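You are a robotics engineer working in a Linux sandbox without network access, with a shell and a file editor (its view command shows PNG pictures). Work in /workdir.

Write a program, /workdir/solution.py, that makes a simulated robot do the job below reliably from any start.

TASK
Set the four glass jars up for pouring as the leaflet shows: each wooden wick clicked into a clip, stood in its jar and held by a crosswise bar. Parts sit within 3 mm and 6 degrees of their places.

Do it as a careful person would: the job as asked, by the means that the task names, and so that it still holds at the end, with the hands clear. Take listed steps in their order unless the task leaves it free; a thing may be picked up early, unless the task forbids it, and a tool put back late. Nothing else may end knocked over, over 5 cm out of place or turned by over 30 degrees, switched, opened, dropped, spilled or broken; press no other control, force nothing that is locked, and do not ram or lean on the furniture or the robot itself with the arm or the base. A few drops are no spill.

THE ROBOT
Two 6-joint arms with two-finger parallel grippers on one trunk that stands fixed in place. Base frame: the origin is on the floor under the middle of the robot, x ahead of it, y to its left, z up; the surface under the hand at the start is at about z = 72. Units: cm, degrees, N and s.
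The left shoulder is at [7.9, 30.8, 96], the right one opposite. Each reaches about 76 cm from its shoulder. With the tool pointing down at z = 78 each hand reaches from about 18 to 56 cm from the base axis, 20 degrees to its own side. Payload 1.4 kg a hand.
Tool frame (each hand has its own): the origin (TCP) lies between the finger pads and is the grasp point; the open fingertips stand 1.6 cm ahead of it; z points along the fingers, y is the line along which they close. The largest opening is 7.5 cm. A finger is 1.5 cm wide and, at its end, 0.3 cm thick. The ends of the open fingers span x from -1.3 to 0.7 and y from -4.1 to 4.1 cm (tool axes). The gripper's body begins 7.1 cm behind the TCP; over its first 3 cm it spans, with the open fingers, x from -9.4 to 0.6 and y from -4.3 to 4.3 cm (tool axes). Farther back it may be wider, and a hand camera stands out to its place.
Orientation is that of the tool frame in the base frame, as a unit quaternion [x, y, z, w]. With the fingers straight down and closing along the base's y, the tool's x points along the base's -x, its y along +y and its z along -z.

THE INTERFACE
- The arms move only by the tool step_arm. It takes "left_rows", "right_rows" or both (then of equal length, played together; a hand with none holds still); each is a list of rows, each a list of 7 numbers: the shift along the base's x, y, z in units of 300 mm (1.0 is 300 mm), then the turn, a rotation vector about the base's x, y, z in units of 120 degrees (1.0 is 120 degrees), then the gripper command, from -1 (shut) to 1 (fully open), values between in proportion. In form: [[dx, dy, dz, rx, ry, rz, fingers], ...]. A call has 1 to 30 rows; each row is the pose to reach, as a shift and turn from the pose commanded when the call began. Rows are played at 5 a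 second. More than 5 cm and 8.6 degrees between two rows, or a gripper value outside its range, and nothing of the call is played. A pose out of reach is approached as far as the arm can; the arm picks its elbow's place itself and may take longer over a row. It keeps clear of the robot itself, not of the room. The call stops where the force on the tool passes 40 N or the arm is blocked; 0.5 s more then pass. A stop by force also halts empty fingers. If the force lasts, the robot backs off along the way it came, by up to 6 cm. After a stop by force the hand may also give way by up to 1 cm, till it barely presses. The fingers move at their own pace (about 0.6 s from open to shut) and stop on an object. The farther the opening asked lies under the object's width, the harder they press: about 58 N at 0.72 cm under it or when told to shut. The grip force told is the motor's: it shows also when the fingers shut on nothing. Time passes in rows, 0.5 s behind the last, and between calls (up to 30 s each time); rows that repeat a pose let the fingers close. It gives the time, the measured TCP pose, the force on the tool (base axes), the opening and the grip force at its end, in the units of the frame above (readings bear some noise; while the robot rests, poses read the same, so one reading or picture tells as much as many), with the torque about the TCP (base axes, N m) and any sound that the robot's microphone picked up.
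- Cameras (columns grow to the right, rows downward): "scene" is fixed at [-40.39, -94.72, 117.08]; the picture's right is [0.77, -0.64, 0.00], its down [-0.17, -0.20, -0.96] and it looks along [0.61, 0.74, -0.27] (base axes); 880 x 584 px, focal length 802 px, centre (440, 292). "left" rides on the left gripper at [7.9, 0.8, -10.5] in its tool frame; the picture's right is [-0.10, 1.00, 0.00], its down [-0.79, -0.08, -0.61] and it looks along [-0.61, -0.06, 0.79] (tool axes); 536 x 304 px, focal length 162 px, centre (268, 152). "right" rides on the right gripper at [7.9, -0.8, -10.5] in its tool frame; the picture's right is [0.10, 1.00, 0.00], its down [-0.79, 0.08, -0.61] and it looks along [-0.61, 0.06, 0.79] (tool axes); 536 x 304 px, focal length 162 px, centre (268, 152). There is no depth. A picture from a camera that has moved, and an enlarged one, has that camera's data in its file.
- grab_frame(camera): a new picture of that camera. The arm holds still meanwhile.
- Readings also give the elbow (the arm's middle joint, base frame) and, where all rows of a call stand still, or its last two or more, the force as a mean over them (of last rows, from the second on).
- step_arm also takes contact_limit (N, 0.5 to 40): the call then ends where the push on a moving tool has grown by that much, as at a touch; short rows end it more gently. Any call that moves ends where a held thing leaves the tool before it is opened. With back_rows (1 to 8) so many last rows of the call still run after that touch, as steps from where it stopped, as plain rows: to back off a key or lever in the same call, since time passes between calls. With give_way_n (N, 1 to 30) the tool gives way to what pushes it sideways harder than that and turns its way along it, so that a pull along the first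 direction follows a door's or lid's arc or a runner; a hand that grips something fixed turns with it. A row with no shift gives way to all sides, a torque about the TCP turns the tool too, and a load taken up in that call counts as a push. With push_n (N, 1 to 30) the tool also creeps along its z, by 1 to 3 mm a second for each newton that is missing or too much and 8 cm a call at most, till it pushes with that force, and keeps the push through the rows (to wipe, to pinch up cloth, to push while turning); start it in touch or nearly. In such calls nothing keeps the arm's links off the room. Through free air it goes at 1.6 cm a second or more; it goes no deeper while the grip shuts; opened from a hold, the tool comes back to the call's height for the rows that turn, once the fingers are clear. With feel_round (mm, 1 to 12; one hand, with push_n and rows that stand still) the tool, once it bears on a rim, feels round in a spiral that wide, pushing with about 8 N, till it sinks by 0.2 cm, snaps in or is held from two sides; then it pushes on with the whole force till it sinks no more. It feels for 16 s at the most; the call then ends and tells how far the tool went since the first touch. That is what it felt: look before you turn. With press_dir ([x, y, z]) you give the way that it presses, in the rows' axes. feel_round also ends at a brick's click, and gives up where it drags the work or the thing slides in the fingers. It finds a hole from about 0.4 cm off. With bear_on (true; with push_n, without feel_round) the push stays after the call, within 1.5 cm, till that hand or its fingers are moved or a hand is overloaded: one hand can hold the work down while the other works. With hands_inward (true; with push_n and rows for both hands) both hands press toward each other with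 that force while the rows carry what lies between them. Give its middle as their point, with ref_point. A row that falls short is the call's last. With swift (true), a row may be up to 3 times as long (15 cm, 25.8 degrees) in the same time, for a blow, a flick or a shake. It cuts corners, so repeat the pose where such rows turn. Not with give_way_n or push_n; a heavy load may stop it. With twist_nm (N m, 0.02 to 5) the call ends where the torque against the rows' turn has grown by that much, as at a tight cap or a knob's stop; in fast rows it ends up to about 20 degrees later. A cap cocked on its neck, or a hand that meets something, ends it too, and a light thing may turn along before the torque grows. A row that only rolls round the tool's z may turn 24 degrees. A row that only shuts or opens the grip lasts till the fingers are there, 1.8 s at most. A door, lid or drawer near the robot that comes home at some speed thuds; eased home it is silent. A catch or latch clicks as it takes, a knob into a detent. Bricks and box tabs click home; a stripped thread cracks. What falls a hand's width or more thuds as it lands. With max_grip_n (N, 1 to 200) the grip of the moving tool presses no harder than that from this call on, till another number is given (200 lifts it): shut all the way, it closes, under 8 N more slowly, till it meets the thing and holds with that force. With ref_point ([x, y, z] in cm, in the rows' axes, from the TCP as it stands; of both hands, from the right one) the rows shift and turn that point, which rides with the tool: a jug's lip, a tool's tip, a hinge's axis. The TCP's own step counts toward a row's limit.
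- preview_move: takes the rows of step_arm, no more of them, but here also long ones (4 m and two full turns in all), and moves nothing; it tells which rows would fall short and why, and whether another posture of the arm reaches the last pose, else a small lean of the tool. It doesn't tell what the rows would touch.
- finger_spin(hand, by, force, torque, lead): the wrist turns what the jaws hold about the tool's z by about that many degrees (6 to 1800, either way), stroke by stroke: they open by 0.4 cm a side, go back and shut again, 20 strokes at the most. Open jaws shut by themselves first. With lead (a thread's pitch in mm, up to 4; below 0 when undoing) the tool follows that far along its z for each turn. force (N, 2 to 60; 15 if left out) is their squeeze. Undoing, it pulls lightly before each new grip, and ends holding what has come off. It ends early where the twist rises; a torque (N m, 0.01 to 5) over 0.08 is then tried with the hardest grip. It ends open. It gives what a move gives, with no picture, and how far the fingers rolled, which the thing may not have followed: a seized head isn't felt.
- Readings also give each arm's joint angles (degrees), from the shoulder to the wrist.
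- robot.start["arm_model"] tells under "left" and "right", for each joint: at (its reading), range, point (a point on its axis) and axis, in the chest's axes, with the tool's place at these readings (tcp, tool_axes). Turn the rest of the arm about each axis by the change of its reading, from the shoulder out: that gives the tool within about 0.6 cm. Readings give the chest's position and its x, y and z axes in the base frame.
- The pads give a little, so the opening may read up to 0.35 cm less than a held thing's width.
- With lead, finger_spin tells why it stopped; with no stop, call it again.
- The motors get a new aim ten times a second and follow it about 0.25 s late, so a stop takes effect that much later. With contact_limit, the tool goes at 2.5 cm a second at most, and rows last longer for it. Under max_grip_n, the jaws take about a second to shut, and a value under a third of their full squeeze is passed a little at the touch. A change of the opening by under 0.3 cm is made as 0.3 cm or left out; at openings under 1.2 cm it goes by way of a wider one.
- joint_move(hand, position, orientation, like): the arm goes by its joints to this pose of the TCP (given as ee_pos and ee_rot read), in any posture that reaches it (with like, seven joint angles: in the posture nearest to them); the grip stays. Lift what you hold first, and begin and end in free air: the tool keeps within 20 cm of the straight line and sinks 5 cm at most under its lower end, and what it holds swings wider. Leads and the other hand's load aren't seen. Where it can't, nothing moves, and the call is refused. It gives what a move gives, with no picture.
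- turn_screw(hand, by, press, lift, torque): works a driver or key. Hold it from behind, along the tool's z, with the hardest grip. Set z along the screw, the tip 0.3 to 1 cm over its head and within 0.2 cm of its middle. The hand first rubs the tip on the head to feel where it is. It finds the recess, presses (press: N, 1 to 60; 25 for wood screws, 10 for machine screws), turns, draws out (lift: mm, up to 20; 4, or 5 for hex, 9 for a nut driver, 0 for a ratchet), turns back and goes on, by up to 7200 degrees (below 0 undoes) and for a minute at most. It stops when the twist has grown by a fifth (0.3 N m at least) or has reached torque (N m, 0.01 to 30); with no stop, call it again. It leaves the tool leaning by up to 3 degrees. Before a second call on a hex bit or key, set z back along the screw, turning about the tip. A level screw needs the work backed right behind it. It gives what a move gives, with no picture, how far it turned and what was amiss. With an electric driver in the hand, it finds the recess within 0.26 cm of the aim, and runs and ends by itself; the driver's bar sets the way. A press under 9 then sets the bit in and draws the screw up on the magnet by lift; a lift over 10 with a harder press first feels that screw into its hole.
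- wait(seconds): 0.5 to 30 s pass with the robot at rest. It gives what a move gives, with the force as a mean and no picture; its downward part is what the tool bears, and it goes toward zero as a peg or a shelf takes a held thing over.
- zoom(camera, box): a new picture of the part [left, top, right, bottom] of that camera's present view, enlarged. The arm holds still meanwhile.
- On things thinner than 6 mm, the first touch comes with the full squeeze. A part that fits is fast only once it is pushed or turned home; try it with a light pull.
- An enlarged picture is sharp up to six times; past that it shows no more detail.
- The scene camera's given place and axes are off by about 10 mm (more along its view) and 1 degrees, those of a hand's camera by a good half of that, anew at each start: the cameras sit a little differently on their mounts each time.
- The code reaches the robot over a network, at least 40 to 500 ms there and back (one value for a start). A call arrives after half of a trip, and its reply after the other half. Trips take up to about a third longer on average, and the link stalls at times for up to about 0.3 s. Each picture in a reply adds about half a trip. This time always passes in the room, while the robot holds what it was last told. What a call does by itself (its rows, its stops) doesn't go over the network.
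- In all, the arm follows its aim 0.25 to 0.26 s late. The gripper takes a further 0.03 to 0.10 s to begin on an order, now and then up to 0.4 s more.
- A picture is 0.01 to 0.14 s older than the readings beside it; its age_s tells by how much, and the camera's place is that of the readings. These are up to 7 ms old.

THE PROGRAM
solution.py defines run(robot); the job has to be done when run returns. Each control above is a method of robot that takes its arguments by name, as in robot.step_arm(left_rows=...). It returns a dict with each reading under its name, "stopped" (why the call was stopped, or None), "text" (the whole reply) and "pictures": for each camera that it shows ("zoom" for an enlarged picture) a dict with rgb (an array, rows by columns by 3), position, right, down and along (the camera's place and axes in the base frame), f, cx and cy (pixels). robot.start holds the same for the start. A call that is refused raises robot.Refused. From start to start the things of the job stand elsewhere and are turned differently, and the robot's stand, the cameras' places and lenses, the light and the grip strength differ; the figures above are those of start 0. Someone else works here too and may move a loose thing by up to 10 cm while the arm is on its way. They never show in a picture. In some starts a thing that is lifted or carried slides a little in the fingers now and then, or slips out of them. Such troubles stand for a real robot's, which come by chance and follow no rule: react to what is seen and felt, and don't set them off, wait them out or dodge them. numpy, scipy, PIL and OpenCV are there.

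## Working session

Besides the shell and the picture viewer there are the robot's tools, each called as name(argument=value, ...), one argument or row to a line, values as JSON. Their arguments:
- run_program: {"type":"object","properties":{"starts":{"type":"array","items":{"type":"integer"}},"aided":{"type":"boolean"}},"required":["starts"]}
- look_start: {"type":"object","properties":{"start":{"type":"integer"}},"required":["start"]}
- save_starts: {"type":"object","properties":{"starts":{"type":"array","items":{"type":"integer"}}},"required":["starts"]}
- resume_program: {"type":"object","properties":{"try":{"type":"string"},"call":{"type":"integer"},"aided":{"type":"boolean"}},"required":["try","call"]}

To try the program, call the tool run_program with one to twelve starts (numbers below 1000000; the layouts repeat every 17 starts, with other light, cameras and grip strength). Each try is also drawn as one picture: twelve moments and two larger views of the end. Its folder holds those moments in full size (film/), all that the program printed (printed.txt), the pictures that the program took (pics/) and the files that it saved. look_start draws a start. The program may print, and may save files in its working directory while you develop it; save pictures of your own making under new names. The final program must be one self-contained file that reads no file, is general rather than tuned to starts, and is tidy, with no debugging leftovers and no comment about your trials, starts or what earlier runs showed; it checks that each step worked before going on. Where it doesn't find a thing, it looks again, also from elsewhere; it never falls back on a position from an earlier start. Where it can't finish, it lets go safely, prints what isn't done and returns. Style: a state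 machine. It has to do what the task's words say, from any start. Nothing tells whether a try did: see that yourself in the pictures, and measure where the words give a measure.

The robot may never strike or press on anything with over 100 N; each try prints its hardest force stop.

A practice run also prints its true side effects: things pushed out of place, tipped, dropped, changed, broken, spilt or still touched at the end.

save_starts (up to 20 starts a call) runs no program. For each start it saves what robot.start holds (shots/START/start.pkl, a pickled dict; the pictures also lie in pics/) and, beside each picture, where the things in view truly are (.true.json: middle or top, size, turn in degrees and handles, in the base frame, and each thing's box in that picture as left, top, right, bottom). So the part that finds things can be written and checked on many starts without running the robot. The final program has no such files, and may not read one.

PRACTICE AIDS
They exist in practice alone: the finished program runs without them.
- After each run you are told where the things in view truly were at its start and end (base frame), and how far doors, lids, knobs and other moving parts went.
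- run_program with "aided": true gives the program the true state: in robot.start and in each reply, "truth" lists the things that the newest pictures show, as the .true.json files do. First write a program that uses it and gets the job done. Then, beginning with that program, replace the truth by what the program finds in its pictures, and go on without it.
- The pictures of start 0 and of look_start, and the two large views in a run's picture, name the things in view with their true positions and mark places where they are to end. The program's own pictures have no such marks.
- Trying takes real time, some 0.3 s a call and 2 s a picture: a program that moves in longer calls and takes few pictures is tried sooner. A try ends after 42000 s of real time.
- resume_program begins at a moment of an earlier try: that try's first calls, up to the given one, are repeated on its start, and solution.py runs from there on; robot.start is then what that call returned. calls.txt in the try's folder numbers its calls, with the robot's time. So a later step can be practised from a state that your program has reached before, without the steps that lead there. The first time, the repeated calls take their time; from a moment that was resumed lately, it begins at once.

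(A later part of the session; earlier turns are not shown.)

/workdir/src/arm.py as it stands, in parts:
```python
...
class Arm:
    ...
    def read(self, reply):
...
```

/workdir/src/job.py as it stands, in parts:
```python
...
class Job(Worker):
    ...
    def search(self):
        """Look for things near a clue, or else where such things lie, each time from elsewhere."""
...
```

```bash
cd /workdir && cat src/scene.py && sed -n 195,300p src/models.py
```

```text
@dataclass(eq=False)
class Thing:
    kind: Kind
    place: np.ndarray
    pocket: int = None                          # the pocket at which it has been put
    done: bool = False                          # it was seen to sit there as it should
    tried: list = field(default_factory=list)   # the grasps with which something went wrong

    @property
    def corners(self):
        return apply(self.place, self.kind.shape.corners)

    @property
    def middle(self):
        return apply(self.place, self.kind.bulk[3] / 2 * Z)

    @property
    def fallen(self):
        return tilt(self.place) > 45

    def hover(self, grasp):
        """The pose of the tool from which it comes down to a grasp."""
        way = Z if self.fallen else self.place[:3, 2]
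        return pose(None, way * self.kind.hover) @ self.place @ grasp.tool


def distances(points, place, bulk):
    """How far points lie from a box with rounded upright edges."""
    length, width, rounding, height = bulk
    local = apply(inverse(place), points)
    beside = np.linalg.norm(np.maximum(np.abs(local[..., :2]) - (length, width), 0), axis=-1) - rounding
    return np.hypot(np.maximum(beside, 0), np.maximum(np.abs(local[..., 2] - height / 2) - height / 2, 0))


def hull_points(kind):
    """Points all round a thing, in its own frame."""
    length, width, rounding, height = kind.bulk
    ring = circle(0, 0, 0, 1, 12)[0]
    ring = ring * rounding + np.clip(ring * 1.5, -1, 1) * (length, width, 0)
    return np.vstack([ring + z * Z for z in np.linspace(0, height, 2 + int(height / 2.5))])


class Scene:
    """What is known of the things on the table."""
    TRUNK = shift(0, 0, 60), (17.8, 60, 0, 27.5)

    def __init__(self):
        self.kit, self.jig = None, None
        self.things, self.lost = [], []
        self.stands = []    # where jars stood on the tray
        self.blocked = []   # spots at which nothing could be set down
        self.voids = []     # points at which a close look did not bear a thing out

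    def missing(self, kind):
        """How many things of a kind are not known to lie anywhere."""
        if kind is STALK:
            return min(self.missing(WICK), self.missing(CLIP))
        return 4 - sum(thing.kind is kind or thing.kind is STALK and kind in (WICK, CLIP) for thing in self.things)

    def enter(self, kind, place):
        """A thing is seen at this pose. Gives it as it is known, or None if another thing takes up that room."""
        new = Thing(kind, place)
        for thing in self.things + self.lost:
            if distances(new.middle, thing.place, thing.kind.bulk) < 0.5:
                if thing.kind is kind:
                    new = thing
                    break
                if thing in self.things and (thing.kind is not JAR or thing.pocket is None):
                    return None
        if not new.done:
            new.place, new.pocket = place, self.pocket_at(place[:3, 3])
        if new not in self.things:
            self.things.append(new)
        self.lost = [thing for thing in self.lost if thing is not new]
        return new

    def loose(self, kind):
        return [thing for thing in self.things if thing.kind is kind and not thing.done]

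    def at_pocket(self, kind, pocket):
        return next((thing for thing in self.things if thing.kind is kind and thing.pocket == pocket), None)

    def inserts(self, pocket):
        """The wick and the bar that have been put at a pocket."""
        return [thing for thing in self.things if thing.pocket == pocket and thing.kind in (STALK, BAR)]

    def seated(self, kind, pocket):
        return any(thing.kind is kind and thing.pocket == pocket and thing.done for thing in self.things)

    def ready_clips(self):
        return [clip for clip in self.loose(CLIP) if tilt(clip.place) < 4 and len(clip.tried) < 2]

    def racked(self, thing):
        return thing.kind is WICK and distances(apply(thing.place, Z), self.kit.place, KIT.bulk) == 0

    def seat(self, kind, pocket):
        """Where a thing belongs in a pocket: crosswise to the jig."""
        return self.jig.place @ upright(Jig.POCKETS[pocket], 0, Jig.FLOOR + kind.seat, 90)

    def pocket_at(self, point):
        """The pocket that a point lies over, or None."""
        return next((k for k in range(4) if apart(self.seat(JAR, k), pose(None, point)) < Jar.RADIUS), None)

    def floor(self, kind, point):
        """The height at which a thing stands at a point."""
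        pocket = self.pocket_at(point)
        if pocket is not None:
            return self.seat(STALK if kind is CLIP else kind, pocket)[2, 3]
        return TABLE + Jig.TOP if self.beside_jig(point) == 0 else self.ground(point)

    def homes(self, kind):
        """The places off the table where a thing that is missed may yet stand."""
        if kind is WICK:
            return [self.kit.place @ shift(0, y, MAT) for y in Kit.SLOTS]
        return [self.seat(kind, k) for k in range(4) if kind is not CLIP and not self.at_pocket(kind, k)]

    def inset(self, points):
        """How far inside the mat's rim points lie."""
        x, y, _ = apply(inverse(self.kit.place), points).T
        return np.minimum(np.minimum(x - Kit.NEAR, Kit.FAR - x), Kit.SIDE - np.abs(y))

    def ground(self, points):
        return TABLE + MAT * (self.inset(points) > 0)

    def beside_jig(self, point):
        """How far a point lies beside the jig."""
        return float(distances(np.r_[point[:2], TABLE], self.jig.place, JIG.bulk))

    def toward_tray(self, points):
        """How far points lie inside the tray's end of the table."""
        return apply(inverse(self.kit.place), points)[..., 1] - 48

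    def bases(self, point):
        """The jig and the mat, the nearer one first."""
        return (self.kit, self.jig) if -self.inset(point) < self.beside_jig(point) else (self.jig, self.kit)

    def move_base(self, base, place):
        """The jig or the mat has been moved, with all that stands on it."""
        change = place @ inverse(base.place)
        for thing in self.things:
            if thing.pocket is not None if base is self.jig else self.inset(thing.middle) > 0:
                thing.place = change @ thing.place
        base.place = place

    def clearance(self, points, skip=()):
        """How near points come to what stands on the table, to the leaflet behind the rack or to the robot's trunk."""
        boxes = [(thing.place, thing.kind.bulk) for thing in self.things + [self.kit, self.jig] if thing not in skip]
        boxes += [(self.kit.place @ pose(turn(Y, 15), (6, 9, 0)), (2, 24, 0, 34)), self.TRUNK]
        return min(distances(points, place, bulk).min() for place, bulk in boxes)


class Planner:
    """Weighs the ways to take and to put a thing: which hand, turned how, leaning how far."""
    RELAY = 3.0

    def __init__(self, scene, hands):
        self.scene, self.hands = scene, hands

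    def effort(self, hand, place, opening, rise, skip):
        """The cost of working at this pose of the tool and coming down to it by rise."""
        points = apply(place, hand_points(opening))
        if hand.stretch(place) > 54 or np.min(points[:, 2] - self.scene.ground(points)) < 0:
            return math.inf
        room = min(self.scene.clearance(points + z * Z, skip) for z in (0, rise / 2, rise))
        if room < 0.15:
            return math.inf
        blind = max(Scene.TRUNK[1][0] - (place @ hand.mount)[0, 3], 0)
        cost = hand.strain(raised(place, rise)) + 2 * max(1.2 - room, 0) ** 2 + 0.3 * blind
        return cost if math.isinf(cost) else (cost + hand.strain(place)) / 2

    def grasps(self, hand, thing):
        """(cost, grasp) for each way to take a thing."""
        kind, options = thing.kind, []
        for grasp in kind.grasps:
            place = thing.place @ grasp.tool
            limit = 50 if kind is JAR and not thing.fallen else 125
            if thing.fallen == grasp.makeshift and place[2, 2] < -0.5 and hand.aside(place) < limit:
                options.append((grasp.cost + self.effort(hand, place, grasp.opening, kind.hover, [thing]), grasp))
        return sorted((option for option in options if option[0] < math.inf), key=lambda option: option[0])

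    @staticmethod
    def releases(kind, grasp, target):
        """The poses in which a thing can be let go so that it takes up the same room."""
        return [target @ pose(turn(Z, yaw)) @ grasp.release for yaw in ((0, 180) if grasp.lays else kind.turns)]

    def putting(self, hand, kind, grasp, target, rise, skip):
        """(cost, target as turned) for the best way to put a thing there."""
        options = [(math.inf, target)]
        for place in self.releases(kind, grasp, target):
            aside = hand.aside(place @ grasp.tool)
            if aside < (70 if kind is JAR and not grasp.makeshift else 125):
                effort = self.effort(hand, place @ grasp.tool, grasp.width + 1, rise, skip)
                options.append((effort + (aside / 200) ** 2, place))
        return min(options, key=lambda option: option[0])

    def seating(self, hand, thing, grasp, pocket):
        """(cost, seat as turned) for putting a thing in its place at a pocket."""
        kind = STALK if thing.kind is WICK else thing.kind
        if kind is CLIP or grasp.makeshift:
            return math.inf, None
        skip = [thing] + [other for other in self.scene.things if other.pocket == pocket]
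        return self.putting(hand, kind, grasp, self.scene.seat(kind, pocket), kind.approach, skip)

    def clicking(self, hand, wick, grasp, clips):
        """(cost, pose of the clip as turned, clip) for the best clip to click a wick into."""
        options = [(math.inf, None, None)]
        for clip in clips:
            cost, place = self.putting(hand, WICK, grasp, clip.place, 3.0, [wick, clip])
            cost += len(clip.tried) + hand.aside(place @ grasp.tool) / 120 + apart(place, self.scene.jig.place) / 20
            options.append((cost, place, clip))
        return min(options, key=lambda option: option[0])

    @lru_cache(maxsize=None)
    def righting(self, hand, kind, grasp):
        """The cost of setting a fallen thing up again by this grasp, where there is room."""
        places = [upright(36, 0.45 * hand.shoulder[1], TABLE + MAT, yaw) for yaw in self.yaws(kind, grasp)]
        skip = self.scene.things + [self.scene.kit, self.scene.jig]
        cost = min(self.putting(hand, kind, grasp, place, 2.5, skip)[0] for place in places)
        return cost + 2 * self.RELAY * grasp.lays

    def fetching(self, things, pocket):
        """(cost, hand, thing, grasp) for the best way to get one of the things on its way to a pocket."""
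        choice = (math.inf, None, None, None)
        for thing in things:
            extra = len(thing.tried) + apart(thing.place, self.scene.seat(JAR, pocket)) / 25
            for hand in self.hands:
                for cost, grasp in self.grasps(hand, thing):
                    cost += extra + 2 * thing.tried.count(grasp)
                    if cost < choice[0] and thing.fallen:
                        cost += self.righting(hand, thing.kind, grasp)
                    elif cost < choice[0] and thing.kind is WICK:
                        cost += self.clicking(hand, thing, grasp, self.scene.ready_clips())[0]
                    if cost < choice[0]:
                        cost += min(self.seating(hand, thing, grasp, pocket)[0], self.RELAY)
                    if cost < choice[0]:
                        choice = (cost, hand, thing, grasp)
        return choice

    @staticmethod
    def yaws(kind, grasp):
        """The ways in which a spot may be turned."""
        return (0,) if kind is JAR and not grasp.lays else range(0, 180, 30)

    def spots(self, thing, grasp):
        """(cost, pose) of free and level places for a thing: on the mat, on the table to its left, or on the tray."""
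        scene, kind, least = self.scene, thing.kind, 1.1 if thing.kind in (BAR, JAR) else 0.9
        outline = np.unique((apply(grasp.rest, [*hull_points(kind), np.zeros(3)]) * (1, 1, 0)).round(2), axis=0)
        places = [(2.0 * grasp.makeshift, place) for place in scene.stands if kind is JAR and not grasp.lays]
        for x, y in np.mgrid[Kit.NEAR:-4:1.5, -8:47:1.5].reshape(2, -1).T:
            for local in (upright(x, y, 0, yaw) for yaw in self.yaws(kind, grasp)):
                points = apply(scene.kit.place @ local, outline)
                inset, front = scene.inset(points), apply(local, outline)[:, 0].min()
                on_mat = inset.min() > (1.8 if kind is CLIP else 0.5)
                on_table = inset.max() < -0.9 and front > Kit.NEAR - 1.5 and scene.toward_tray(points).max() < 0
                if on_mat or on_table and kind is not CLIP:
                    places.append((0.3 * on_table, raised(scene.kit.place @ local, MAT * on_mat)))
        for cost, place in places:
            room = scene.clearance(apply(place, outline), [thing])
            if room > least:
                failures = sum(apart(place, other) < 3.5 for other in scene.blocked)
                yield cost + 0.5 * max(least + 1.6 - room, 0) + 3 * failures, place

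    def onward(self, hand, thing, pocket):
        """The cost of a hand's next step with a thing that has been set down."""
        if thing.kind is CLIP:
            return min(self.clicking(hand, None, grasp, [thing])[0] + grasp.cost for grasp in WICK.grasps[1:5])
        options = self.grasps(hand, thing)
        if thing.fallen:
            return min([cost + self.righting(hand, thing.kind, grasp) for cost, grasp in options] + [50])
        return min([cost + min(self.seating(hand, thing, grasp, pocket)[0], 8) for cost, grasp in options[:3]] + [50])

    def relaying(self, hand, thing, grasp, pocket):
        """(cost, pose) for the best place to set a thing down so that its next step is easy."""
        kind = thing.kind
        goal = self.scene.kit.place if kind is CLIP else self.scene.seat(JAR, pocket)
        nearest = min(self.hands, key=lambda other: np.linalg.norm(goal[:3, 3] - other.shoulder))
        other = next(other for other in self.hands if other is not hand)
        taker = hand if grasp.lays else nearest if kind is CLIP or grasp.makeshift else other
        takes = [grasp.rest @ way.tool for way in (WICK if kind is CLIP else kind).grasps
                 if way.makeshift == grasp.lays and not way.lays and way.cost < 0.3]

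        def guess(spot):
            put = min(hand.stretch(place @ grasp.tool) for place in self.releases(kind, grasp, spot[1]))
            take = min(taker.stretch(spot[1] @ take) for take in takes if take[2, 2] < 0)
            return spot[0] + (max(put - 47, 0) ** 2 + max(take - 47, 0) ** 2) / 10

        choice = (math.inf, None)
        for rank, (cost, spot) in enumerate(sorted(self.spots(thing, grasp), key=guess)):
            if rank > 15 and choice[0] < self.RELAY or rank > 150 and choice[0] < 50:
                break
            effort, place = self.putting(hand, kind, grasp, spot, 2.5, [thing])
            if cost + effort < choice[0]:
                cost += effort + self.onward(taker, Thing(kind, spot @ grasp.rest), pocket)
                choice = min(choice, (cost, place), key=lambda option: option[0])
        return choice
    points += [(x, y, z) for x in np.linspace(-9.4, 0.6, 5) for y in (-4.8, -2.4, 0, 2.4, 4.8) for z in (-7.1, -10.1)]
    points += [(x, y, -11.5) for x in (3, 5) for y in (-1.5, 1.5)]
    points += [(x, y, z) for x in (6.4, 8.2, 10) for y in (-2.6, 0, 2.6) for z in (-9.3, -13.3)]
    return np.vstack([points] + [circle(0, 0, z, 4, 8)[0] for z in (-14, -19)])


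@dataclass(eq=False)
class Grasp:
    """One way to hold a thing. A makeshift one only serves to set a fallen thing up again."""
    tool: np.ndarray            # the tool's pose in the thing's frame
    width: float
    opening: float
    cost: float = 0.0
    release: np.ndarray = field(default_factory=lambda: np.eye(4))  # its pose over the ground as it is let go
    rest: np.ndarray = field(default_factory=lambda: np.eye(4))     # and as it then comes to rest
    makeshift: bool = False

    @property
    def lays(self):
        """Whether it leaves the thing lying."""
        return tilt(self.rest) > 45


def pinch(yaw, lean, height, pad):
    """The tool's pose that has a point of a thing's axis between the fingers, pad ahead of the TCP."""
    axes = tool_axes(yaw, lean)
    return pose(axes, height * Z - pad * axes[:, 2])


def from_above(yaws, height, pad, width, opening, cost=0.0):
    return [Grasp(pinch(yaw, lean, height, pad), width, opening, cost + ((lean - 18) / 20) ** 2)
            for yaw in yaws for lean in (3, 12, 20, 28, 35, -6, -15)]


def bar_rolls():
    """Grasps that roll a bar most of the way from its side to its feet, or from its back to its side."""
    for side in (-1, 1):
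        on_side = pose(turn(X, 90 * side), (0, side * 1.15, 1.1))
        on_back = pose(turn(X, 180), (0, 0, Bar.TOP))
        for yaw in (0, 180):
            for lean in (0, 15, 28):
                yield Grasp(inverse(on_side) @ pinch(yaw, lean, 1.85, 0.9), 0.9, 2.6, lean / 30,
                            pose(turn(X, 30 * side), (0, 0, 0.55)), makeshift=True)
                yield Grasp(inverse(on_back) @ pinch(yaw, lean, 1.1, 1.1), 2.2, 3.7, lean / 30,
                            pose(turn(X, 118 * side), (0, 0, 1.75)), on_side, True)


def jar_rolls():
    """Grasps across a lying jar that turn it so far that it rocks onto its base, or that only lay it down elsewhere."""
    lying = pose(turn(X, 90), (0, Jar.HEIGHT / 2, Jar.RADIUS))
    for yaw, way in ((90, 1), (270, -1)):
        for lean, left in ((42, 0), (42, 12), (32, 12), (32, 20), (20, 20)):
            tool = inverse(pose(turn(X, 90), 4.0 * Y)) @ pinch(yaw, way * lean, 0, -0.3)
            release = pose(turn(X, left), 2.5 * math.sin(math.radians(left)) * Z)
            yield Grasp(tool, 5.6, 7.3, (left / 18) ** 2, release, makeshift=True)
        for lean in (0, -15, 15, -30):
            tool = inverse(lying) @ pinch(yaw, way * lean, Jar.RADIUS, -0.3)
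            yield Grasp(tool, 5.6, 7.3, abs(lean) / 30, lying, lying, True)


@dataclass(eq=False)
class Kind:
    """How one sort of thing is seen and handled. Lengths in cm, in the thing's own frame."""
    name: str
    shape: Shape
    bulk: tuple                 # half length, half width, rounding and height
    spread: tuple               # how far a pose that was seen before may be off
    step: float = 360           # how finely its turn is searched
    turns: tuple = (0, 180)     # turns about its z that leave it the same
    grasps: list = ()
    force: float = 200.0
    hover: float = 0.0          # how far over the grip the fingers are clear of it
    lift: float = 2.5           # how far it is raised over what it stood on
    seat: float = 0.0           # height of its place over a pocket's floor
    entry: float = 0.0          # how far over that place it first meets something
    slants: list = field(default_factory=list)  # poses over the ground when it leans on an edge
    falls: list = field(default_factory=list)   # poses over the ground when it has fallen over

    @property
    def approach(self):
        """From how far over its place at a pocket it is lowered."""
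        return self.entry + self.lift - 1


JAR = Kind("jar", Jar(), (0, 0, 2.8, 6.8), (1, 1, 0.7, 2.5, 2.5, 0.01), 15, range(0, 360, 20),
           grasps=[*from_above(range(0, 360, 20), 4.6, 0, 5.6, 7.3), *jar_rolls()],
           force=30, hover=5.4, lift=3.6, entry=1.7,
           slants=[pose(turn(turn(Z, yaw) @ X, angle), Z / 2) for yaw in (0, 60, 120) for angle in (8, 20)],
           falls=[pose(turn(X, 88), (0, 3.4, 3.0))])
WICK = Kind("wick", Wick(), (0.65, 0, 0.5, 9.5), (0.3, 0.3, 0.2, 2, 2, 3), 10,
            grasps=from_above((0, 180), 8.9, 0, 0.1, 2.4), hover=3.8)
CLIP = Kind("clip", Clip(), (1.1, 0.9, 0, 1.3), (1, 1, 0.4, 5, 5, 5), 15,
            grasps=from_above((0, 180), 1.3, 0.9, 0.8, 2.6) + from_above((90, 270), 1.3, 0.9, 1.5, 3.2),
            force=20, hover=3.0, slants=[pose(turn(axis, 25)) for axis in (X, Y)])
STALK = Kind("clipped wick", Stalk(), (0.65, 0.3, 0.5, 9.6), (1, 1, 0.3, 2, 2, 4), 15,
             grasps=from_above((0, 180), 9.0, 0, 0.1, 2.4), hover=3.8, seat=Jar.BED, entry=Jar.HEIGHT - 0.5,
             slants=[pose(turn(unit(axis), angle), 0.3 * Z) for axis in (X, Y, X + Y, X - Y) for angle in (13, 21, 29)])
BAR = Kind("bar", Bar(), (3.8, 1.1, 0, 1.6), (1, 1, 0.5, 5, 5, 4), 6,
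           grasps=[*from_above((0, 180), 1.25, 0.9, 2.2, 3.7), *from_above((0, 180), 1.7, 0.9, 2.2, 3.4, 1.0),
                   *bar_rolls()],
           force=30, hover=4.6, seat=Jar.HEIGHT - Bar.SLAB, entry=3.45,
           slants=[pose(turn(X, 22)), pose(turn(Y, 7))],
           falls=[pose(turn(X, 90), (0, 0.8, 1.1)), pose(turn(X, 180), (0, 0, Bar.TOP))])
JIG = Kind("jig", Jig(), (17.2, 5, 0, Jig.TOP), (2, 2, 1.5, 3, 3, 3))
KIT = Kind("mat", Kit(), (1.62, 10.82, 0, Kit.TOP), (2, 2, 1.5, 3, 3, 3))
```

```bash
cd /workdir && python - <<'EOF'
import glob,re,collections
C=collections.Counter(); T=collections.Counter(); n=0
for d in sorted(glob.glob('runs/0[23]*_start*')):
    try: L=open(d+'/dbg.txt').read().split('\n')
    except: continue
    n+=1; kind=None; st=None
    for l in L:
        m=re.search(r'chosen \d \w+ (jar|wick|clipped wick|bar|clip) ',l)
        if m: kind=m[1]
        m=re.search(r'== (\w+)',l)
        if m and m[1]!='recover': st=m[1]
        if 'TROUBLE' in l:
            if 'left the tool' in l: print(d,kind,st,l[:14])
            if d>='runs/033': T[re.sub(r'row \d+','',l.split('TROUBLE')[1])[:70]]+=1
print(n)
for k,v in T.most_common(): print(v,k)
EOF
```

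```text
runs/021_start7 jar install [33 c62] TROUB
runs/024_start38 jar install [43 c76] TROUB
runs/024_start43 jar install [79 c141] TROU
runs/030_start47 jar fetch [120 c232] TRO
runs/030_start48 jar install [41 c74] TROUB
runs/031_start47 jar set_down [30 c51] TROUB
runs/035_start63 jar install [42 c76] TROUB
runs/036_start77 jar install [80 c150] TROU
runs/039_start107 jar install [77 c141] TROU
99
16  the bar does not sit right
11  a bar is not where it was
9  the bar does not come down on the table
6  the wick did not click
3  the bar does not go down to its place
3  the left arm stopped in  (left hand): the held thing left the tool; t
3  the clipped wick does not sit right
2  the right hand does not come to its place
1  a clip is not where it was
```

```bash
cd /workdir
cp -r src old/src_ctx13b; rm -f runs/02[0-9]_*/views.pkl runs/03[0-2]_*/views.pkl; du -sh runs
```

```text
15G	runs
```

run_program(
  starts=[108,109,110,111,112,113,114,115,116,117,118,119],
)

```text
start 108: the program ran to its end; ended at 1254 s after 724 calls; force stops 0; side effects: none; picture: runs/040_start108/film.png
truly, at the start (base frame, cm): pouring jig middle [43.5, 24.9, 73.4], turned -61.0 degrees; glass jar middle [41.9, 58.6, 75.8], turned -90.0 degrees; wick clip middle [46.4, 0.6, 73.4], turned 160.0 degrees; centring bar middle [39.7, -1.4, 73.6], turned 0.0 degrees; glass jar middle [41.9, 49.4, 75.8], turned -90.0 degrees; wick clip middle [46.4, -8.4, 73.4], turned -135.0 degrees; centring bar middle [39.7, -6.8, 73.6], turned 0.0 degrees; glass jar middle [51.1, 49.4, 75.8], turned -90.0 degrees; wick clip middle [48.0, -12.2, 73.4], turned 0.0 degrees; centring bar middle [39.7, -12.2, 73.6], turned 0.0 degrees; glass jar middle [51.1, 58.6,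 75.8], turned -90.0 degrees; wick clip middle [44.1, -24.3, 72.6], turned 71.0 degrees; centring bar middle [36.4, -19.6, 73.2], turned -22.0 degrees; wooden wick middle [54.0, -1.3, 77.5], turned 0.0 degrees; wooden wick middle [54.0, -6.9, 77.5], turned 0.0 degrees; wooden wick middle [54.0, -12.1, 77.5], turned 0.0 degrees
truly, at the end (base frame, cm): pouring jig middle [43.5, 24.9, 73.4], turned -61.0 degrees; glass jar middle [41.5, 28.5, 76.4], turned -121.0 degrees; centring bar middle [37.7, 35.6, 79.9], turned 28.0 degrees; glass jar middle [45.4, 21.3, 76.4], turned -121.0 degrees; wick clip middle [41.5, 28.5, 74.1], turned 29.0 degrees; centring bar middle [41.4, 28.5, 79.9], turned 29.0 degrees; glass jar middle [49.4, 14.1, 76.4], turned -101.0 degrees; wick clip middle [45.4, 21.3, 74.1], turned -153.0 degrees; centring bar middle [45.4, 21.2, 79.9], turned 27.0 degrees; glass jar middle [37.6, 35.7, 76.4], turned 175.0 degrees; wick clip middle [49.4, 14.0, 74.1], turned -151.0 degrees; centring bar middle [49.5, 14.0, 79.9], turned 27.0 degrees; wooden wick middle [41.5, 28.5, 78.4], turned -151.0 degrees; wooden wick middle [45.4, 21.3, 78.4], turned -153.0 degrees; wooden wick middle [49.4, 14.0, 78.4], turned -151.0 degrees; jar tray middle [46.5, 54.0, 72.6], turned -90.0 degrees
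all four jars are set up

start 109: the program ran to its end; ended at 1387 s after 822 calls; force stops 0; side effects: none; picture: runs/040_start109/film.png
truly, at the start (base frame, cm): pouring jig middle [49.4, 11.1, 73.4], turned -90.0 degrees; glass jar middle [41.9, 48.6, 75.8], turned -90.0 degrees; wick clip middle [48.0, -11.4, 73.4], turned 0.0 degrees; centring bar middle [39.1, -9.4, 73.2], turned -86.0 degrees; glass jar middle [43.3, 41.1, 75.8], turned 106.0 degrees; wick clip middle [48.0, -16.8, 73.4], turned 0.0 degrees; centring bar middle [39.7, -16.8, 73.6], turned 0.0 degrees; glass jar middle [51.1, 39.4, 75.8], turned -90.0 degrees; wick clip middle [48.0, -22.2, 73.4], turned 0.0 degrees; centring bar middle [36.8, -24.0, 73.2], turned -5.0 degrees; glass jar middle [51.1, 48.6, 75.8], turned -90.0 degrees; wick clip middle [49.7, -32.3, 72.6], turned -81.0 degrees; centring bar middle [34.9, -31.3, 73.2], turned -145.0 degrees; wooden wick middle [54.0, -11.3, 77.5], turned 0.0 degrees; wooden wick middle [54.0, -16.9, 77.5], turned 0.0 degrees; wooden wick middle [54.0, -22.1, 77.5], turned 0.0 degrees
truly, at the end (base frame, cm): pouring jig middle [49.4, 11.1, 73.4], turned -90.0 degrees; glass jar middle [49.4, 23.5, 76.4], turned -90.0 degrees; wick clip middle [49.5, 23.4, 74.1], turned 1.0 degrees; centring bar middle [49.4, 23.5, 79.9], turned 0.0 degrees; glass jar middle [49.4, 7.1, 76.4], turned 6.0 degrees; wick clip middle [49.4, 15.3, 74.1], turned 0.0 degrees; centring bar middle [49.3, 15.2, 79.9], turned -1.0 degrees; glass jar middle [49.4, -1.2, 76.4], turned -149.0 degrees; wick clip middle [49.3, 7.1, 74.1], turned 0.0 degrees; centring bar middle [49.3, 7.1, 79.9], turned -1.0 degrees; glass jar middle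 [49.4, 15.3, 76.4], turned -90.0 degrees; wick clip middle [49.5, -1.2, 74.2], turned 1.0 degrees; centring bar middle [49.3, -1.2, 79.9], turned -180.0 degrees; wooden wick middle [49.5, 23.4, 78.4], turned 0.0 degrees; wooden wick middle [49.4, 15.3, 78.4], turned 0.0 degrees; wooden wick middle [49.3, 7.1, 78.4], turned 0.0 degrees
the bar does not sit right
all four jars are set up

start 110: the program ran to its end; ended at 1287 s after 844 calls; force stops 0; side effects: none; picture: runs/040_start110/film.png
truly, at the start (base frame, cm): pouring jig middle [46.3, 14.7, 73.4], turned -82.0 degrees; glass jar middle [41.6, 48.5, 75.8], turned -88.0 degrees; wick clip middle [48.0, -9.4, 73.4], turned 17.0 degrees; centring bar middle [34.2, -11.3, 73.2], turned 21.0 degrees; glass jar middle [41.9, 39.3, 75.8], turned -88.0 degrees; wick clip middle [46.0, -15.4, 73.4], turned -89.0 degrees; centring bar middle [39.7, -16.8, 73.6], turned 0.0 degrees; glass jar middle [51.1, 39.6, 75.8], turned -88.0 degrees; wick clip middle [48.0, -22.2, 73.4], turned 0.0 degrees; centring bar middle [39.7, -22.2, 73.6], turned 0.0 degrees; glass jar middle [49.2, 47.4, 75.8], turned 75.0 degrees; wick clip middle [38.2, -34.6, 72.6], turned -44.0 degrees; centring bar middle [39.7, -27.6, 73.6], turned 0.0 degrees; wooden wick middle [54.0, -11.3, 77.5], turned 0.0 degrees; wooden wick middle [54.0, -16.9, 77.5], turned 0.0 degrees; wooden wick middle [54.0, -22.1, 77.5], turned 0.0 degrees
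truly, at the end (base frame, cm): pouring jig middle [46.3, 14.7, 73.4], turned -82.0 degrees; glass jar middle [44.7, 26.8, 76.4], turned -120.0 degrees; wick clip middle [44.5, 26.8, 74.1], turned -172.0 degrees; centring bar middle [47.8, 2.5, 79.9], turned 7.0 degrees; glass jar middle [47.9, 2.5, 76.4], turned 179.0 degrees; wick clip middle [46.9, 10.7, 74.1], turned -173.0 degrees; centring bar middle [45.8, 18.7, 79.9], turned -174.0 degrees; glass jar middle [46.8, 10.6, 76.4], turned 159.0 degrees; wick clip middle [45.8, 18.7, 74.1], turned -173.0 degrees; centring bar middle [46.8, 10.7, 79.9], turned -174.0 degrees; glass jar middle [45.7, 18.8, 76.4], turned 82.0 degrees; wick clip middle [48.0, 2.5, 74.1], turned 7.0 degrees; centring bar middle [46.8, -20.9, 73.6], turned 0.0 degrees; wooden wick middle [44.5, 26.8, 78.4], turned -173.0 degrees; wooden wick middle [45.8, 18.7, 78.4], turned -173.0 degrees; wooden wick middle [46.9, 10.7, 78.4], turned 7.0 degrees
the clipped wick does not come down on the table
the bar does not sit right
a clipped wick is not where it was
a bar is not where it was
not done: clipped wick at pocket 1, bar at pocket 1

start 111: the program ran to its end; ended at 823 s after 700 calls; force stops 0; side effects: none; picture: runs/040_start111/film.png
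truly, at the start (base frame, cm): pouring jig middle [39.9, 16.9, 73.4], turned -98.0 degrees; glass jar middle [36.9, 53.6, 75.8], turned -90.0 degrees; wick clip middle [43.0, -6.4, 73.4], turned 0.0 degrees; centring bar middle [34.7, -6.4, 73.6], turned 0.0 degrees; glass jar middle [36.9, 44.4, 75.8], turned -90.0 degrees; wick clip middle [44.2, -12.9, 73.4], turned -48.0 degrees; centring bar middle [31.0, -12.5, 73.2], turned 4.0 degrees; glass jar middle [46.1, 44.4, 75.8], turned -90.0 degrees; wick clip middle [43.0, -17.2, 73.4], turned 0.0 degrees; centring bar middle [34.7, -17.2, 73.6], turned 0.0 degrees; glass jar middle [46.1, 53.6, 75.8], turned -90.0 degrees; wick clip middle [36.6, -28.6, 72.6], turned -12.0 degrees; centring bar middle [28.1, -26.4, 72.8], turned -84.0 degrees; wooden wick middle [49.0, -6.3, 77.5], turned 0.0 degrees; wooden wick middle [49.0, -11.9, 77.5], turned 0.0 degrees; wooden wick middle [49.0, -17.1, 77.5], turned 0.0 degrees
truly, at the end (base frame, cm): pouring jig middle [39.9, 16.9, 73.4], turned -98.0 degrees; glass jar middle [40.5, 20.9, 76.4], turned -99.0 degrees; wick clip middle [40.5, 20.9, 74.1], turned -9.0 degrees; centring bar middle [41.6, 29.0, 79.9], turned -10.0 degrees; glass jar middle [39.3, 12.8, 76.4], turned -138.0 degrees; wick clip middle [41.7, 28.9, 74.1], turned -10.0 degrees; centring bar middle [40.4, 20.9, 79.9], turned -9.0 degrees; glass jar middle [38.2, 4.8, 76.4], turned -118.0 degrees; wick clip middle [39.4, 12.8, 74.1], turned -8.0 degrees; centring bar middle [39.2, 12.8, 79.9], turned -8.0 degrees; glass jar middle [41.6, 29.0, 76.4], turned -59.0 degrees; wick clip middle [38.3, 4.7, 74.1], turned -8.0 degrees; centring bar middle [38.1, 4.8, 79.9], turned -8.0 degrees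; wooden wick middle [41.7, 28.9, 78.4], turned -10.0 degrees; wooden wick middle [40.5, 20.9, 78.4], turned -9.0 degrees; wooden wick middle [39.4, 12.8, 78.4], turned -8.0 degrees
the clipped wick does not sit right
all four jars are set up

start 112: the program ran to its end; ended at 1116 s after 763 calls; force stops 0; side effects: none; picture: runs/040_start112/film.png
truly, at the start (base frame, cm): pouring jig middle [47.1, 8.1, 73.4], turned -89.0 degrees; glass jar middle [41.9, 43.6, 75.8], turned -90.0 degrees; wick clip middle [48.0, -16.4, 73.4], turned 0.0 degrees; centring bar middle [33.6, -13.0, 72.9], turned -118.0 degrees; glass jar middle [41.9, 34.4, 75.8], turned -90.0 degrees; wick clip middle [48.0, -21.8, 73.4], turned 0.0 degrees; centring bar middle [39.7, -21.8, 73.6], turned 0.0 degrees; glass jar middle [51.1, 34.4, 75.8], turned -90.0 degrees; wick clip middle [50.4, -28.2, 73.4], turned 146.0 degrees; centring bar middle [39.7, -27.2, 73.6], turned 0.0 degrees; glass jar middle [51.1, 43.6, 75.8], turned -90.0 degrees; wick clip middle [49.0, -36.6, 73.1], turned 82.0 degrees; centring bar middle [38.9, -37.9, 73.2], turned -165.0 degrees; wooden wick middle [54.0, -16.3, 77.5], turned 0.0 degrees; wooden wick middle [54.0, -21.9, 77.5], turned 0.0 degrees; wooden wick middle [54.0, -27.1, 77.5], turned 0.0 degrees
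truly, at the end (base frame, cm): pouring jig middle [47.1, 8.1, 73.4], turned -89.0 degrees; glass jar middle [47.0, 20.4, 76.4], turned -128.0 degrees; wick clip middle [47.1, 20.4, 74.2], turned 0.0 degrees; centring bar middle [47.0, 20.4, 79.9], turned 0.0 degrees; glass jar middle [47.1, 4.0, 76.4], turned -110.0 degrees; wick clip middle [47.1, 12.2, 74.1], turned 0.0 degrees; centring bar middle [47.0, 12.2, 79.9], turned -179.0 degrees; glass jar middle [47.3, -4.2, 76.4], turned -129.0 degrees; wick clip middle [47.3, 3.9, 74.1], turned -179.0 degrees; centring bar middle [47.3, -4.1, 79.9], turned 1.0 degrees; glass jar middle [47.1, 12.2, 76.4], turned -150.0 degrees; wick clip middle [47.3, -4.1, 74.1], turned -180.0 degrees; centring bar middle [47.2, 3.8, 79.9], turned -179.0 degrees; wooden wick middle [47.1, 20.4, 78.4], turned 0.0 degrees; wooden wick middle [47.1, 12.2, 78.4], turned 0.0 degrees; wooden wick middle [47.3, 3.9, 78.4], turned 1.0 degrees
all four jars are set up

start 113: the program ran to its end; ended at 1073 s after 784 calls; force stops 0; side effects: none; picture: runs/040_start113/film.png
truly, at the start (base frame, cm): pouring jig middle [41.3, 17.0, 73.4], turned -83.0 degrees; glass jar middle [36.9, 53.6, 75.8], turned -90.0 degrees; wick clip middle [42.9, -5.3, 73.4], turned 51.0 degrees; centring bar middle [32.9, -6.5, 73.6], turned 1.0 degrees; glass jar middle [36.9, 44.4, 75.8], turned -90.0 degrees; wick clip middle [41.3, -11.7, 73.4], turned 1.0 degrees; centring bar middle [33.0, -11.9, 73.6], turned 1.0 degrees; glass jar middle [46.1, 44.4, 75.8], turned -90.0 degrees; wick clip middle [41.4, -17.1, 73.4], turned 1.0 degrees; centring bar middle [33.1, -17.3, 73.6], turned 1.0 degrees; glass jar middle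 [46.1, 53.6, 75.8], turned -90.0 degrees; wick clip middle [41.7, -20.6, 73.4], turned 87.0 degrees; centring bar middle [33.4, -26.8, 73.2], turned -162.0 degrees; wooden wick middle [47.2, -6.0, 77.5], turned 1.0 degrees; wooden wick middle [47.3, -11.6, 77.5], turned 1.0 degrees; wooden wick middle [47.4, -16.8, 77.5], turned 1.0 degrees
truly, at the end (base frame, cm): pouring jig middle [41.3, 17.0, 73.4], turned -83.0 degrees; glass jar middle [40.8, 21.1, 76.4], turned -164.0 degrees; wick clip middle [39.9, 29.1, 74.1], turned 7.0 degrees; centring bar middle [40.8, 21.3, 79.9], turned 10.0 degrees; glass jar middle [41.8, 12.9, 76.4], turned -121.0 degrees; wick clip middle [40.8, 21.2, 74.1], turned 8.0 degrees; centring bar middle [39.8, 29.1, 79.9], turned 7.0 degrees; glass jar middle [42.9, 4.8, 76.4], turned -121.0 degrees; wick clip middle [42.8, 4.7, 74.1], turned 7.0 degrees; centring bar middle [41.8, 13.0, 79.9], turned 6.0 degrees; glass jar middle [39.8, 29.2, 76.4], turned -144.0 degrees; wick clip middle [41.9, 13.0, 74.1], turned 6.0 degrees; centring bar middle [42.9, 4.7, 79.9], turned -173.0 degrees; wooden wick middle [39.9, 29.1, 78.4], turned 6.0 degrees; wooden wick middle [40.8, 21.2, 78.4], turned 8.0 degrees; wooden wick middle [41.9, 13.0, 78.4], turned 8.0 degrees
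the bar does not sit right
all four jars are set up

start 114: the program ran to its end; ended at 1796 s after 1120 calls; force stops 0; side effects: none; picture: runs/040_start114/film.png
truly, at the start (base frame, cm): pouring jig middle [40.2, 26.2, 73.4], turned 74.0 degrees; glass jar middle [36.9, 63.6, 75.8], turned -90.0 degrees; wick clip middle [43.0, 3.6, 73.4], turned 0.0 degrees; centring bar middle [27.9, 5.8, 72.8], turned 86.0 degrees; glass jar middle [36.9, 54.4, 75.8], turned -90.0 degrees; wick clip middle [43.0, -1.8, 73.4], turned 0.0 degrees; centring bar middle [34.7, -1.8, 73.6], turned 0.0 degrees; glass jar middle [46.1, 54.4, 75.8], turned -90.0 degrees; wick clip middle [45.4, -5.1, 73.4], turned 95.0 degrees; centring bar middle [34.7, -7.2, 73.6], turned 0.0 degrees; glass jar middle [46.1, 63.6, 75.8], turned -90.0 degrees; wick clip middle [46.3, -19.5, 72.6], turned -172.0 degrees; centring bar middle [39.3, -14.3, 73.2], turned -108.0 degrees; wooden wick middle [49.0, 3.7, 77.5], turned 0.0 degrees; wooden wick middle [49.0, -1.9, 77.5], turned 0.0 degrees; wooden wick middle [49.0, -7.1, 77.5], turned 0.0 degrees
truly, at the end (base frame, cm): pouring jig middle [40.2, 26.2, 73.4], turned 74.0 degrees; glass jar middle [41.3, 30.2, 76.4], turned -125.0 degrees; wick clip middle [43.6, 38.0, 74.1], turned -16.0 degrees; centring bar middle [39.0, 22.2, 79.9], turned 164.0 degrees; glass jar middle [36.8, 14.4, 76.4], turned -126.0 degrees; wick clip middle [41.3, 30.1, 74.1], turned -16.0 degrees; centring bar middle [43.5, 38.0, 79.9], turned -16.0 degrees; glass jar middle [39.1, 22.3, 76.4], turned -166.0 degrees; wick clip middle [39.1, 22.2, 74.1], turned 164.0 degrees; centring bar middle [41.3, 30.1, 79.9], turned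 -16.0 degrees; glass jar middle [43.5, 38.0, 76.4], turned -106.0 degrees; wick clip middle [37.0, 14.3, 74.1], turned -16.0 degrees; centring bar middle [36.8, 14.4, 79.9], turned -16.0 degrees; wooden wick middle [43.6, 37.9, 78.4], turned -16.0 degrees; wooden wick middle [41.3, 30.1, 78.4], turned -16.0 degrees; wooden wick middle [39.1, 22.2, 78.4], turned -16.0 degrees
the bar does not sit right
a clipped wick is not where it was
the bar does not sit right
the bar does not sit right
all four jars are set up

start 115: the program ran to its end; ended at 1135 s after 863 calls; force stops 0; side effects: none; picture: runs/040_start115/film.png
truly, at the start (base frame, cm): pouring jig middle [49.6, 7.6, 73.4], turned -104.0 degrees; glass jar middle [46.9, 43.6, 75.8], turned -90.0 degrees; wick clip middle [51.6, -16.6, 73.4], turned 0.0 degrees; centring bar middle [43.3, -16.6, 73.6], turned 0.0 degrees; glass jar middle [46.9, 34.4, 75.8], turned -90.0 degrees; wick clip middle [51.6, -22.0, 73.4], turned 0.0 degrees; centring bar middle [43.3, -22.0, 73.6], turned 0.0 degrees; glass jar middle [56.1, 34.4, 75.8], turned -90.0 degrees; wick clip middle [51.6, -27.4, 73.4], turned 0.0 degrees; centring bar middle [43.3, -27.4, 73.6], turned 0.0 degrees; glass jar middle [56.1, 43.6, 75.8], turned -90.0 degrees; wick clip middle [51.6, -32.8, 73.4], turned 0.0 degrees; centring bar middle [46.9, -34.3, 73.2], turned -76.0 degrees; wooden wick middle [57.6, -16.5, 77.5], turned 0.0 degrees; wooden wick middle [57.6, -22.1, 77.5], turned 0.0 degrees; wooden wick middle [57.6, -27.3, 77.5], turned 0.0 degrees
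truly, at the end (base frame, cm): pouring jig middle [49.6, 7.6, 73.4], turned -104.0 degrees; glass jar middle [50.6, 11.7, 76.4], turned -105.0 degrees; wick clip middle [52.8, 19.5, 74.1], turned -11.0 degrees; centring bar middle [52.8, 19.6, 79.9], turned 169.0 degrees; glass jar middle [46.5, -4.2, 76.4], turned -85.0 degrees; wick clip middle [50.7, 11.6, 74.1], turned -15.0 degrees; centring bar middle [50.6, 11.6, 79.9], turned -15.0 degrees; glass jar middle [48.6, 3.7, 76.4], turned -105.0 degrees; wick clip middle [48.5, 3.7, 74.1], turned -15.0 degrees; centring bar middle [46.5, -4.2, 79.9], turned -14.0 degrees; glass jar middle [52.7, 19.5, 76.4], turned -126.0 degrees; wick clip middle [46.4, -4.1, 74.1], turned -13.0 degrees; centring bar middle [48.5, 3.7, 79.9], turned -14.0 degrees; wooden wick middle [52.8, 19.5, 78.4], turned -12.0 degrees; wooden wick middle [50.7, 11.6, 78.4], turned -15.0 degrees; wooden wick middle [48.5, 3.7, 78.4], turned -15.0 degrees
the bar does not sit right
all four jars are set up

start 116: the program ran to its end; ended at 1168 s after 823 calls; force stops 0; side effects: none; picture: runs/040_start116/film.png
truly, at the start (base frame, cm): pouring jig middle [48.7, 9.4, 73.4], turned -97.0 degrees; glass jar middle [46.9, 43.6, 75.8], turned -90.0 degrees; centring bar middle [40.9, -16.6, 73.2], turned -177.0 degrees; glass jar middle [46.9, 34.4, 75.8], turned -90.0 degrees; wick clip middle [51.7, -23.0, 73.4], turned 106.0 degrees; centring bar middle [44.7, -21.8, 73.6], turned 0.0 degrees; glass jar middle [56.1, 34.4, 75.8], turned -90.0 degrees; wick clip middle [53.0, -27.2, 73.4], turned 0.0 degrees; centring bar middle [44.7, -27.2, 73.6], turned 0.0 degrees; glass jar middle [56.1, 43.6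, 75.8], turned -90.0 degrees; wick clip middle [45.7, -38.1, 72.6], turned 153.0 degrees; centring bar middle [42.9, -33.2, 73.6], turned 0.0 degrees; wooden wick middle [59.0, -16.3, 77.5], turned 0.0 degrees; wooden wick middle [59.0, -21.9, 77.5], turned 0.0 degrees; wooden wick middle [59.0, -27.1, 77.5], turned 0.0 degrees; wooden wick middle [59.0, -32.7, 77.5], turned 0.0 degrees
truly, at the end (base frame, cm): pouring jig middle [48.7, 9.4, 73.4], turned -97.0 degrees; glass jar middle [49.3, 13.4, 76.4], turned -97.0 degrees; wick clip middle [50.2, 21.6, 74.1], turned -8.0 degrees; centring bar middle [47.2, -2.9, 79.9], turned 173.0 degrees; glass jar middle [47.3, -2.8, 76.4], turned -159.0 degrees; wick clip middle [48.3, 5.3, 74.1], turned 170.0 degrees; centring bar middle [50.1, 21.6, 79.9], turned 172.0 degrees; glass jar middle [48.3, 5.3, 76.4], turned -156.0 degrees; wick clip middle [49.2, 13.5, 74.1], turned -7.0 degrees; centring bar middle [49.2, 13.4, 79.9], turned 172.0 degrees; glass jar middle [50.1, 21.6, 76.4], turned -117.0 degrees; wick clip middle [47.3, -2.8, 74.1], turned 173.0 degrees; centring bar middle [48.2, 5.2, 79.9], turned -9.0 degrees; wooden wick middle [50.2, 21.6, 78.4], turned -7.0 degrees; wooden wick middle [49.2, 13.5, 78.4], turned -7.0 degrees; wooden wick middle [48.3, 5.3, 78.4], turned -10.0 degrees
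the bar does not sit right
all four jars are set up

start 117: the program ran to its end; ended at 1330 s after 824 calls; force stops 0; side effects: none; picture: runs/040_start117/film.png
truly, at the start (base frame, cm): pouring jig middle [51.6, 19.2, 73.4], turned -92.0 degrees; glass jar middle [46.9, 53.6, 75.8], turned -90.0 degrees; wick clip middle [49.2, -5.2, 73.4], turned -14.0 degrees; centring bar middle [40.7, -6.7, 73.2], turned 5.0 degrees; glass jar middle [46.9, 44.4, 75.8], turned -90.0 degrees; wick clip middle [55.5, -11.0, 73.4], turned 49.0 degrees; centring bar middle [44.7, -11.8, 73.6], turned 0.0 degrees; glass jar middle [56.1, 44.4, 75.8], turned -90.0 degrees; wick clip middle [51.0, -17.3, 73.4], turned -167.0 degrees; centring bar middle [44.7, -17.2, 73.6], turned 0.0 degrees; glass jar middle [56.1, 53.6, 75.8], turned -90.0 degrees; wick clip middle [47.3, -29.5, 72.6], turned 118.0 degrees; centring bar middle [40.0, -26.0, 73.2], turned -83.0 degrees; wooden wick middle [59.0, -6.3, 77.5], turned 0.0 degrees; wooden wick middle [59.0, -11.9, 77.5], turned 0.0 degrees; wooden wick middle [59.0, -17.1, 77.5], turned 0.0 degrees
truly, at the end (base frame, cm): pouring jig middle [51.6, 19.2, 73.4], turned -92.0 degrees; glass jar middle [51.7, 23.3, 76.4], turned -92.0 degrees; wick clip middle [52.1, 31.4, 74.1], turned -3.0 degrees; centring bar middle [51.0, 6.9, 79.9], turned -2.0 degrees; glass jar middle [51.0, 6.9, 76.4], turned -112.0 degrees; wick clip middle [51.7, 23.3, 74.1], turned -3.0 degrees; centring bar middle [52.1, 31.4, 79.9], turned -2.0 degrees; glass jar middle [51.3, 15.0, 76.4], turned -112.0 degrees; wick clip middle [51.5, 15.1, 74.1], turned 177.0 degrees; centring bar middle [51.7, 23.3, 79.9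], turned 177.0 degrees; glass jar middle [52.1, 31.5, 76.4], turned -113.0 degrees; wick clip middle [51.0, 6.9, 74.1], turned 177.0 degrees; centring bar middle [51.3, 15.0, 79.9], turned 177.0 degrees; wooden wick middle [51.0, 6.9, 78.4], turned -2.0 degrees; wooden wick middle [51.7, 23.3, 78.4], turned -3.0 degrees; wooden wick middle [52.1, 31.4, 78.4], turned -3.0 degrees
all four jars are set up

start 118: the program ran to its end; ended at 892 s after 742 calls; force stops 0; side effects: none; picture: runs/040_start118/film.png
truly, at the start (base frame, cm): pouring jig middle [49.3, 21.3, 73.4], turned -100.0 degrees; glass jar middle [46.9, 58.6, 75.8], turned -90.0 degrees; wick clip middle [50.3, -1.7, 73.4], turned -41.0 degrees; centring bar middle [43.5, -0.8, 73.6], turned 1.0 degrees; glass jar middle [46.9, 49.4, 75.8], turned -90.0 degrees; wick clip middle [53.0, -6.8, 73.4], turned 0.0 degrees; centring bar middle [44.7, -6.8, 73.6], turned 0.0 degrees; glass jar middle [56.1, 49.4, 75.8], turned -90.0 degrees; wick clip middle [53.0, -12.2, 73.4], turned 0.0 degrees; centring bar middle [44.7, -12.2, 73.6], turned 0.0 degrees; glass jar middle [56.1, 58.6, 75.8], turned -90.0 degrees; wick clip middle [48.1, -17.6, 73.4], turned -58.0 degrees; centring bar middle [42.5, -22.4, 73.2], turned 104.0 degrees; wooden wick middle [59.0, -1.3, 77.5], turned 0.0 degrees; wooden wick middle [59.0, -6.9, 77.5], turned 0.0 degrees; wooden wick middle [59.0, -12.1, 77.5], turned 0.0 degrees
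truly, at the end (base frame, cm): pouring jig middle [49.3, 21.3, 73.4], turned -100.0 degrees; glass jar middle [50.0, 25.4, 76.4], turned -100.0 degrees; wick clip middle [47.1, 9.1, 74.1], turned -11.0 degrees; centring bar middle [51.4, 33.5, 79.9], turned -10.0 degrees; glass jar middle [47.1, 9.2, 76.4], turned -120.0 degrees; wick clip middle [51.4, 33.5, 74.1], turned -10.0 degrees; centring bar middle [50.0, 25.4, 79.9], turned -10.0 degrees; glass jar middle [48.6, 17.3, 76.4], turned -100.0 degrees; wick clip middle [50.1, 25.4, 74.1], turned -10.0 degrees; centring bar middle [48.6, 17.2, 79.9], turned -12.0 degrees; glass jar middle [51.5, 33.5, 76.4], turned -120.0 degrees; wick clip middle [48.7, 17.3, 74.1], turned -10.0 degrees; centring bar middle [47.1, 9.2, 79.9], turned 169.0 degrees; wooden wick middle [47.1, 9.1, 78.4], turned -11.0 degrees; wooden wick middle [48.7, 17.3, 78.4], turned -10.0 degrees; wooden wick middle [50.1, 25.4, 78.4], turned -10.0 degrees
all four jars are set up

start 119: the program ran to its end; ended at 1078 s after 749 calls; force stops 0; side effects: none; picture: runs/040_start119/film.png
truly, at the start (base frame, cm): pouring jig middle [44.3, 13.1, 73.4], turned -95.0 degrees; glass jar middle [36.9, 48.6, 75.8], turned -90.0 degrees; wick clip middle [43.0, -11.4, 73.4], turned 0.0 degrees; centring bar middle [27.7, -6.7, 72.8], turned 89.0 degrees; glass jar middle [36.9, 39.4, 75.8], turned -90.0 degrees; wick clip middle [43.0, -16.8, 73.4], turned 0.0 degrees; centring bar middle [34.7, -16.8, 73.6], turned 0.0 degrees; glass jar middle [46.1, 39.4, 75.8], turned -90.0 degrees; wick clip middle [43.0, -22.2, 73.4], turned 0.0 degrees; centring bar middle [34.7, -22.2, 73.6], turned 0.0 degrees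; glass jar middle [46.1, 48.6, 75.8], turned -90.0 degrees; wick clip middle [43.0, -27.6, 73.4], turned 0.0 degrees; centring bar middle [35.4, -29.8, 73.6], turned 36.0 degrees; wooden wick middle [49.0, -11.3, 77.5], turned 0.0 degrees; wooden wick middle [49.0, -16.9, 77.5], turned 0.0 degrees; wooden wick middle [49.0, -22.1, 77.5], turned 0.0 degrees
truly, at the end (base frame, cm): pouring jig middle [44.3, 13.1, 73.4], turned -95.0 degrees; glass jar middle [45.3, 25.3, 76.4], turned -175.0 degrees; wick clip middle [45.4, 25.3, 74.1], turned -5.0 degrees; centring bar middle [45.3, 25.3, 79.9], turned 176.0 degrees; glass jar middle [43.9, 9.0, 76.4], turned 144.0 degrees; wick clip middle [44.7, 17.1, 74.1], turned -5.0 degrees; centring bar middle [44.5, 17.2, 79.9], turned -5.0 degrees; glass jar middle [43.2, 0.8, 76.4], turned -156.0 degrees; wick clip middle [43.8, 9.1, 74.1], turned -5.0 degrees; centring bar middle [43.9, 9.1, 79.9], turned -5.0 degrees; glass jar middle [44.6, 17.2, 76.4], turned -136.0 degrees; wick clip middle [43.3, 0.8, 74.1], turned -4.0 degrees; centring bar middle [43.2, 0.8, 79.9], turned -6.0 degrees; wooden wick middle [45.4, 25.3, 78.4], turned -5.0 degrees; wooden wick middle [44.7, 17.1, 78.4], turned -5.0 degrees; wooden wick middle [43.8, 9.1, 78.4], turned -5.0 degrees
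all four jars are set up
```

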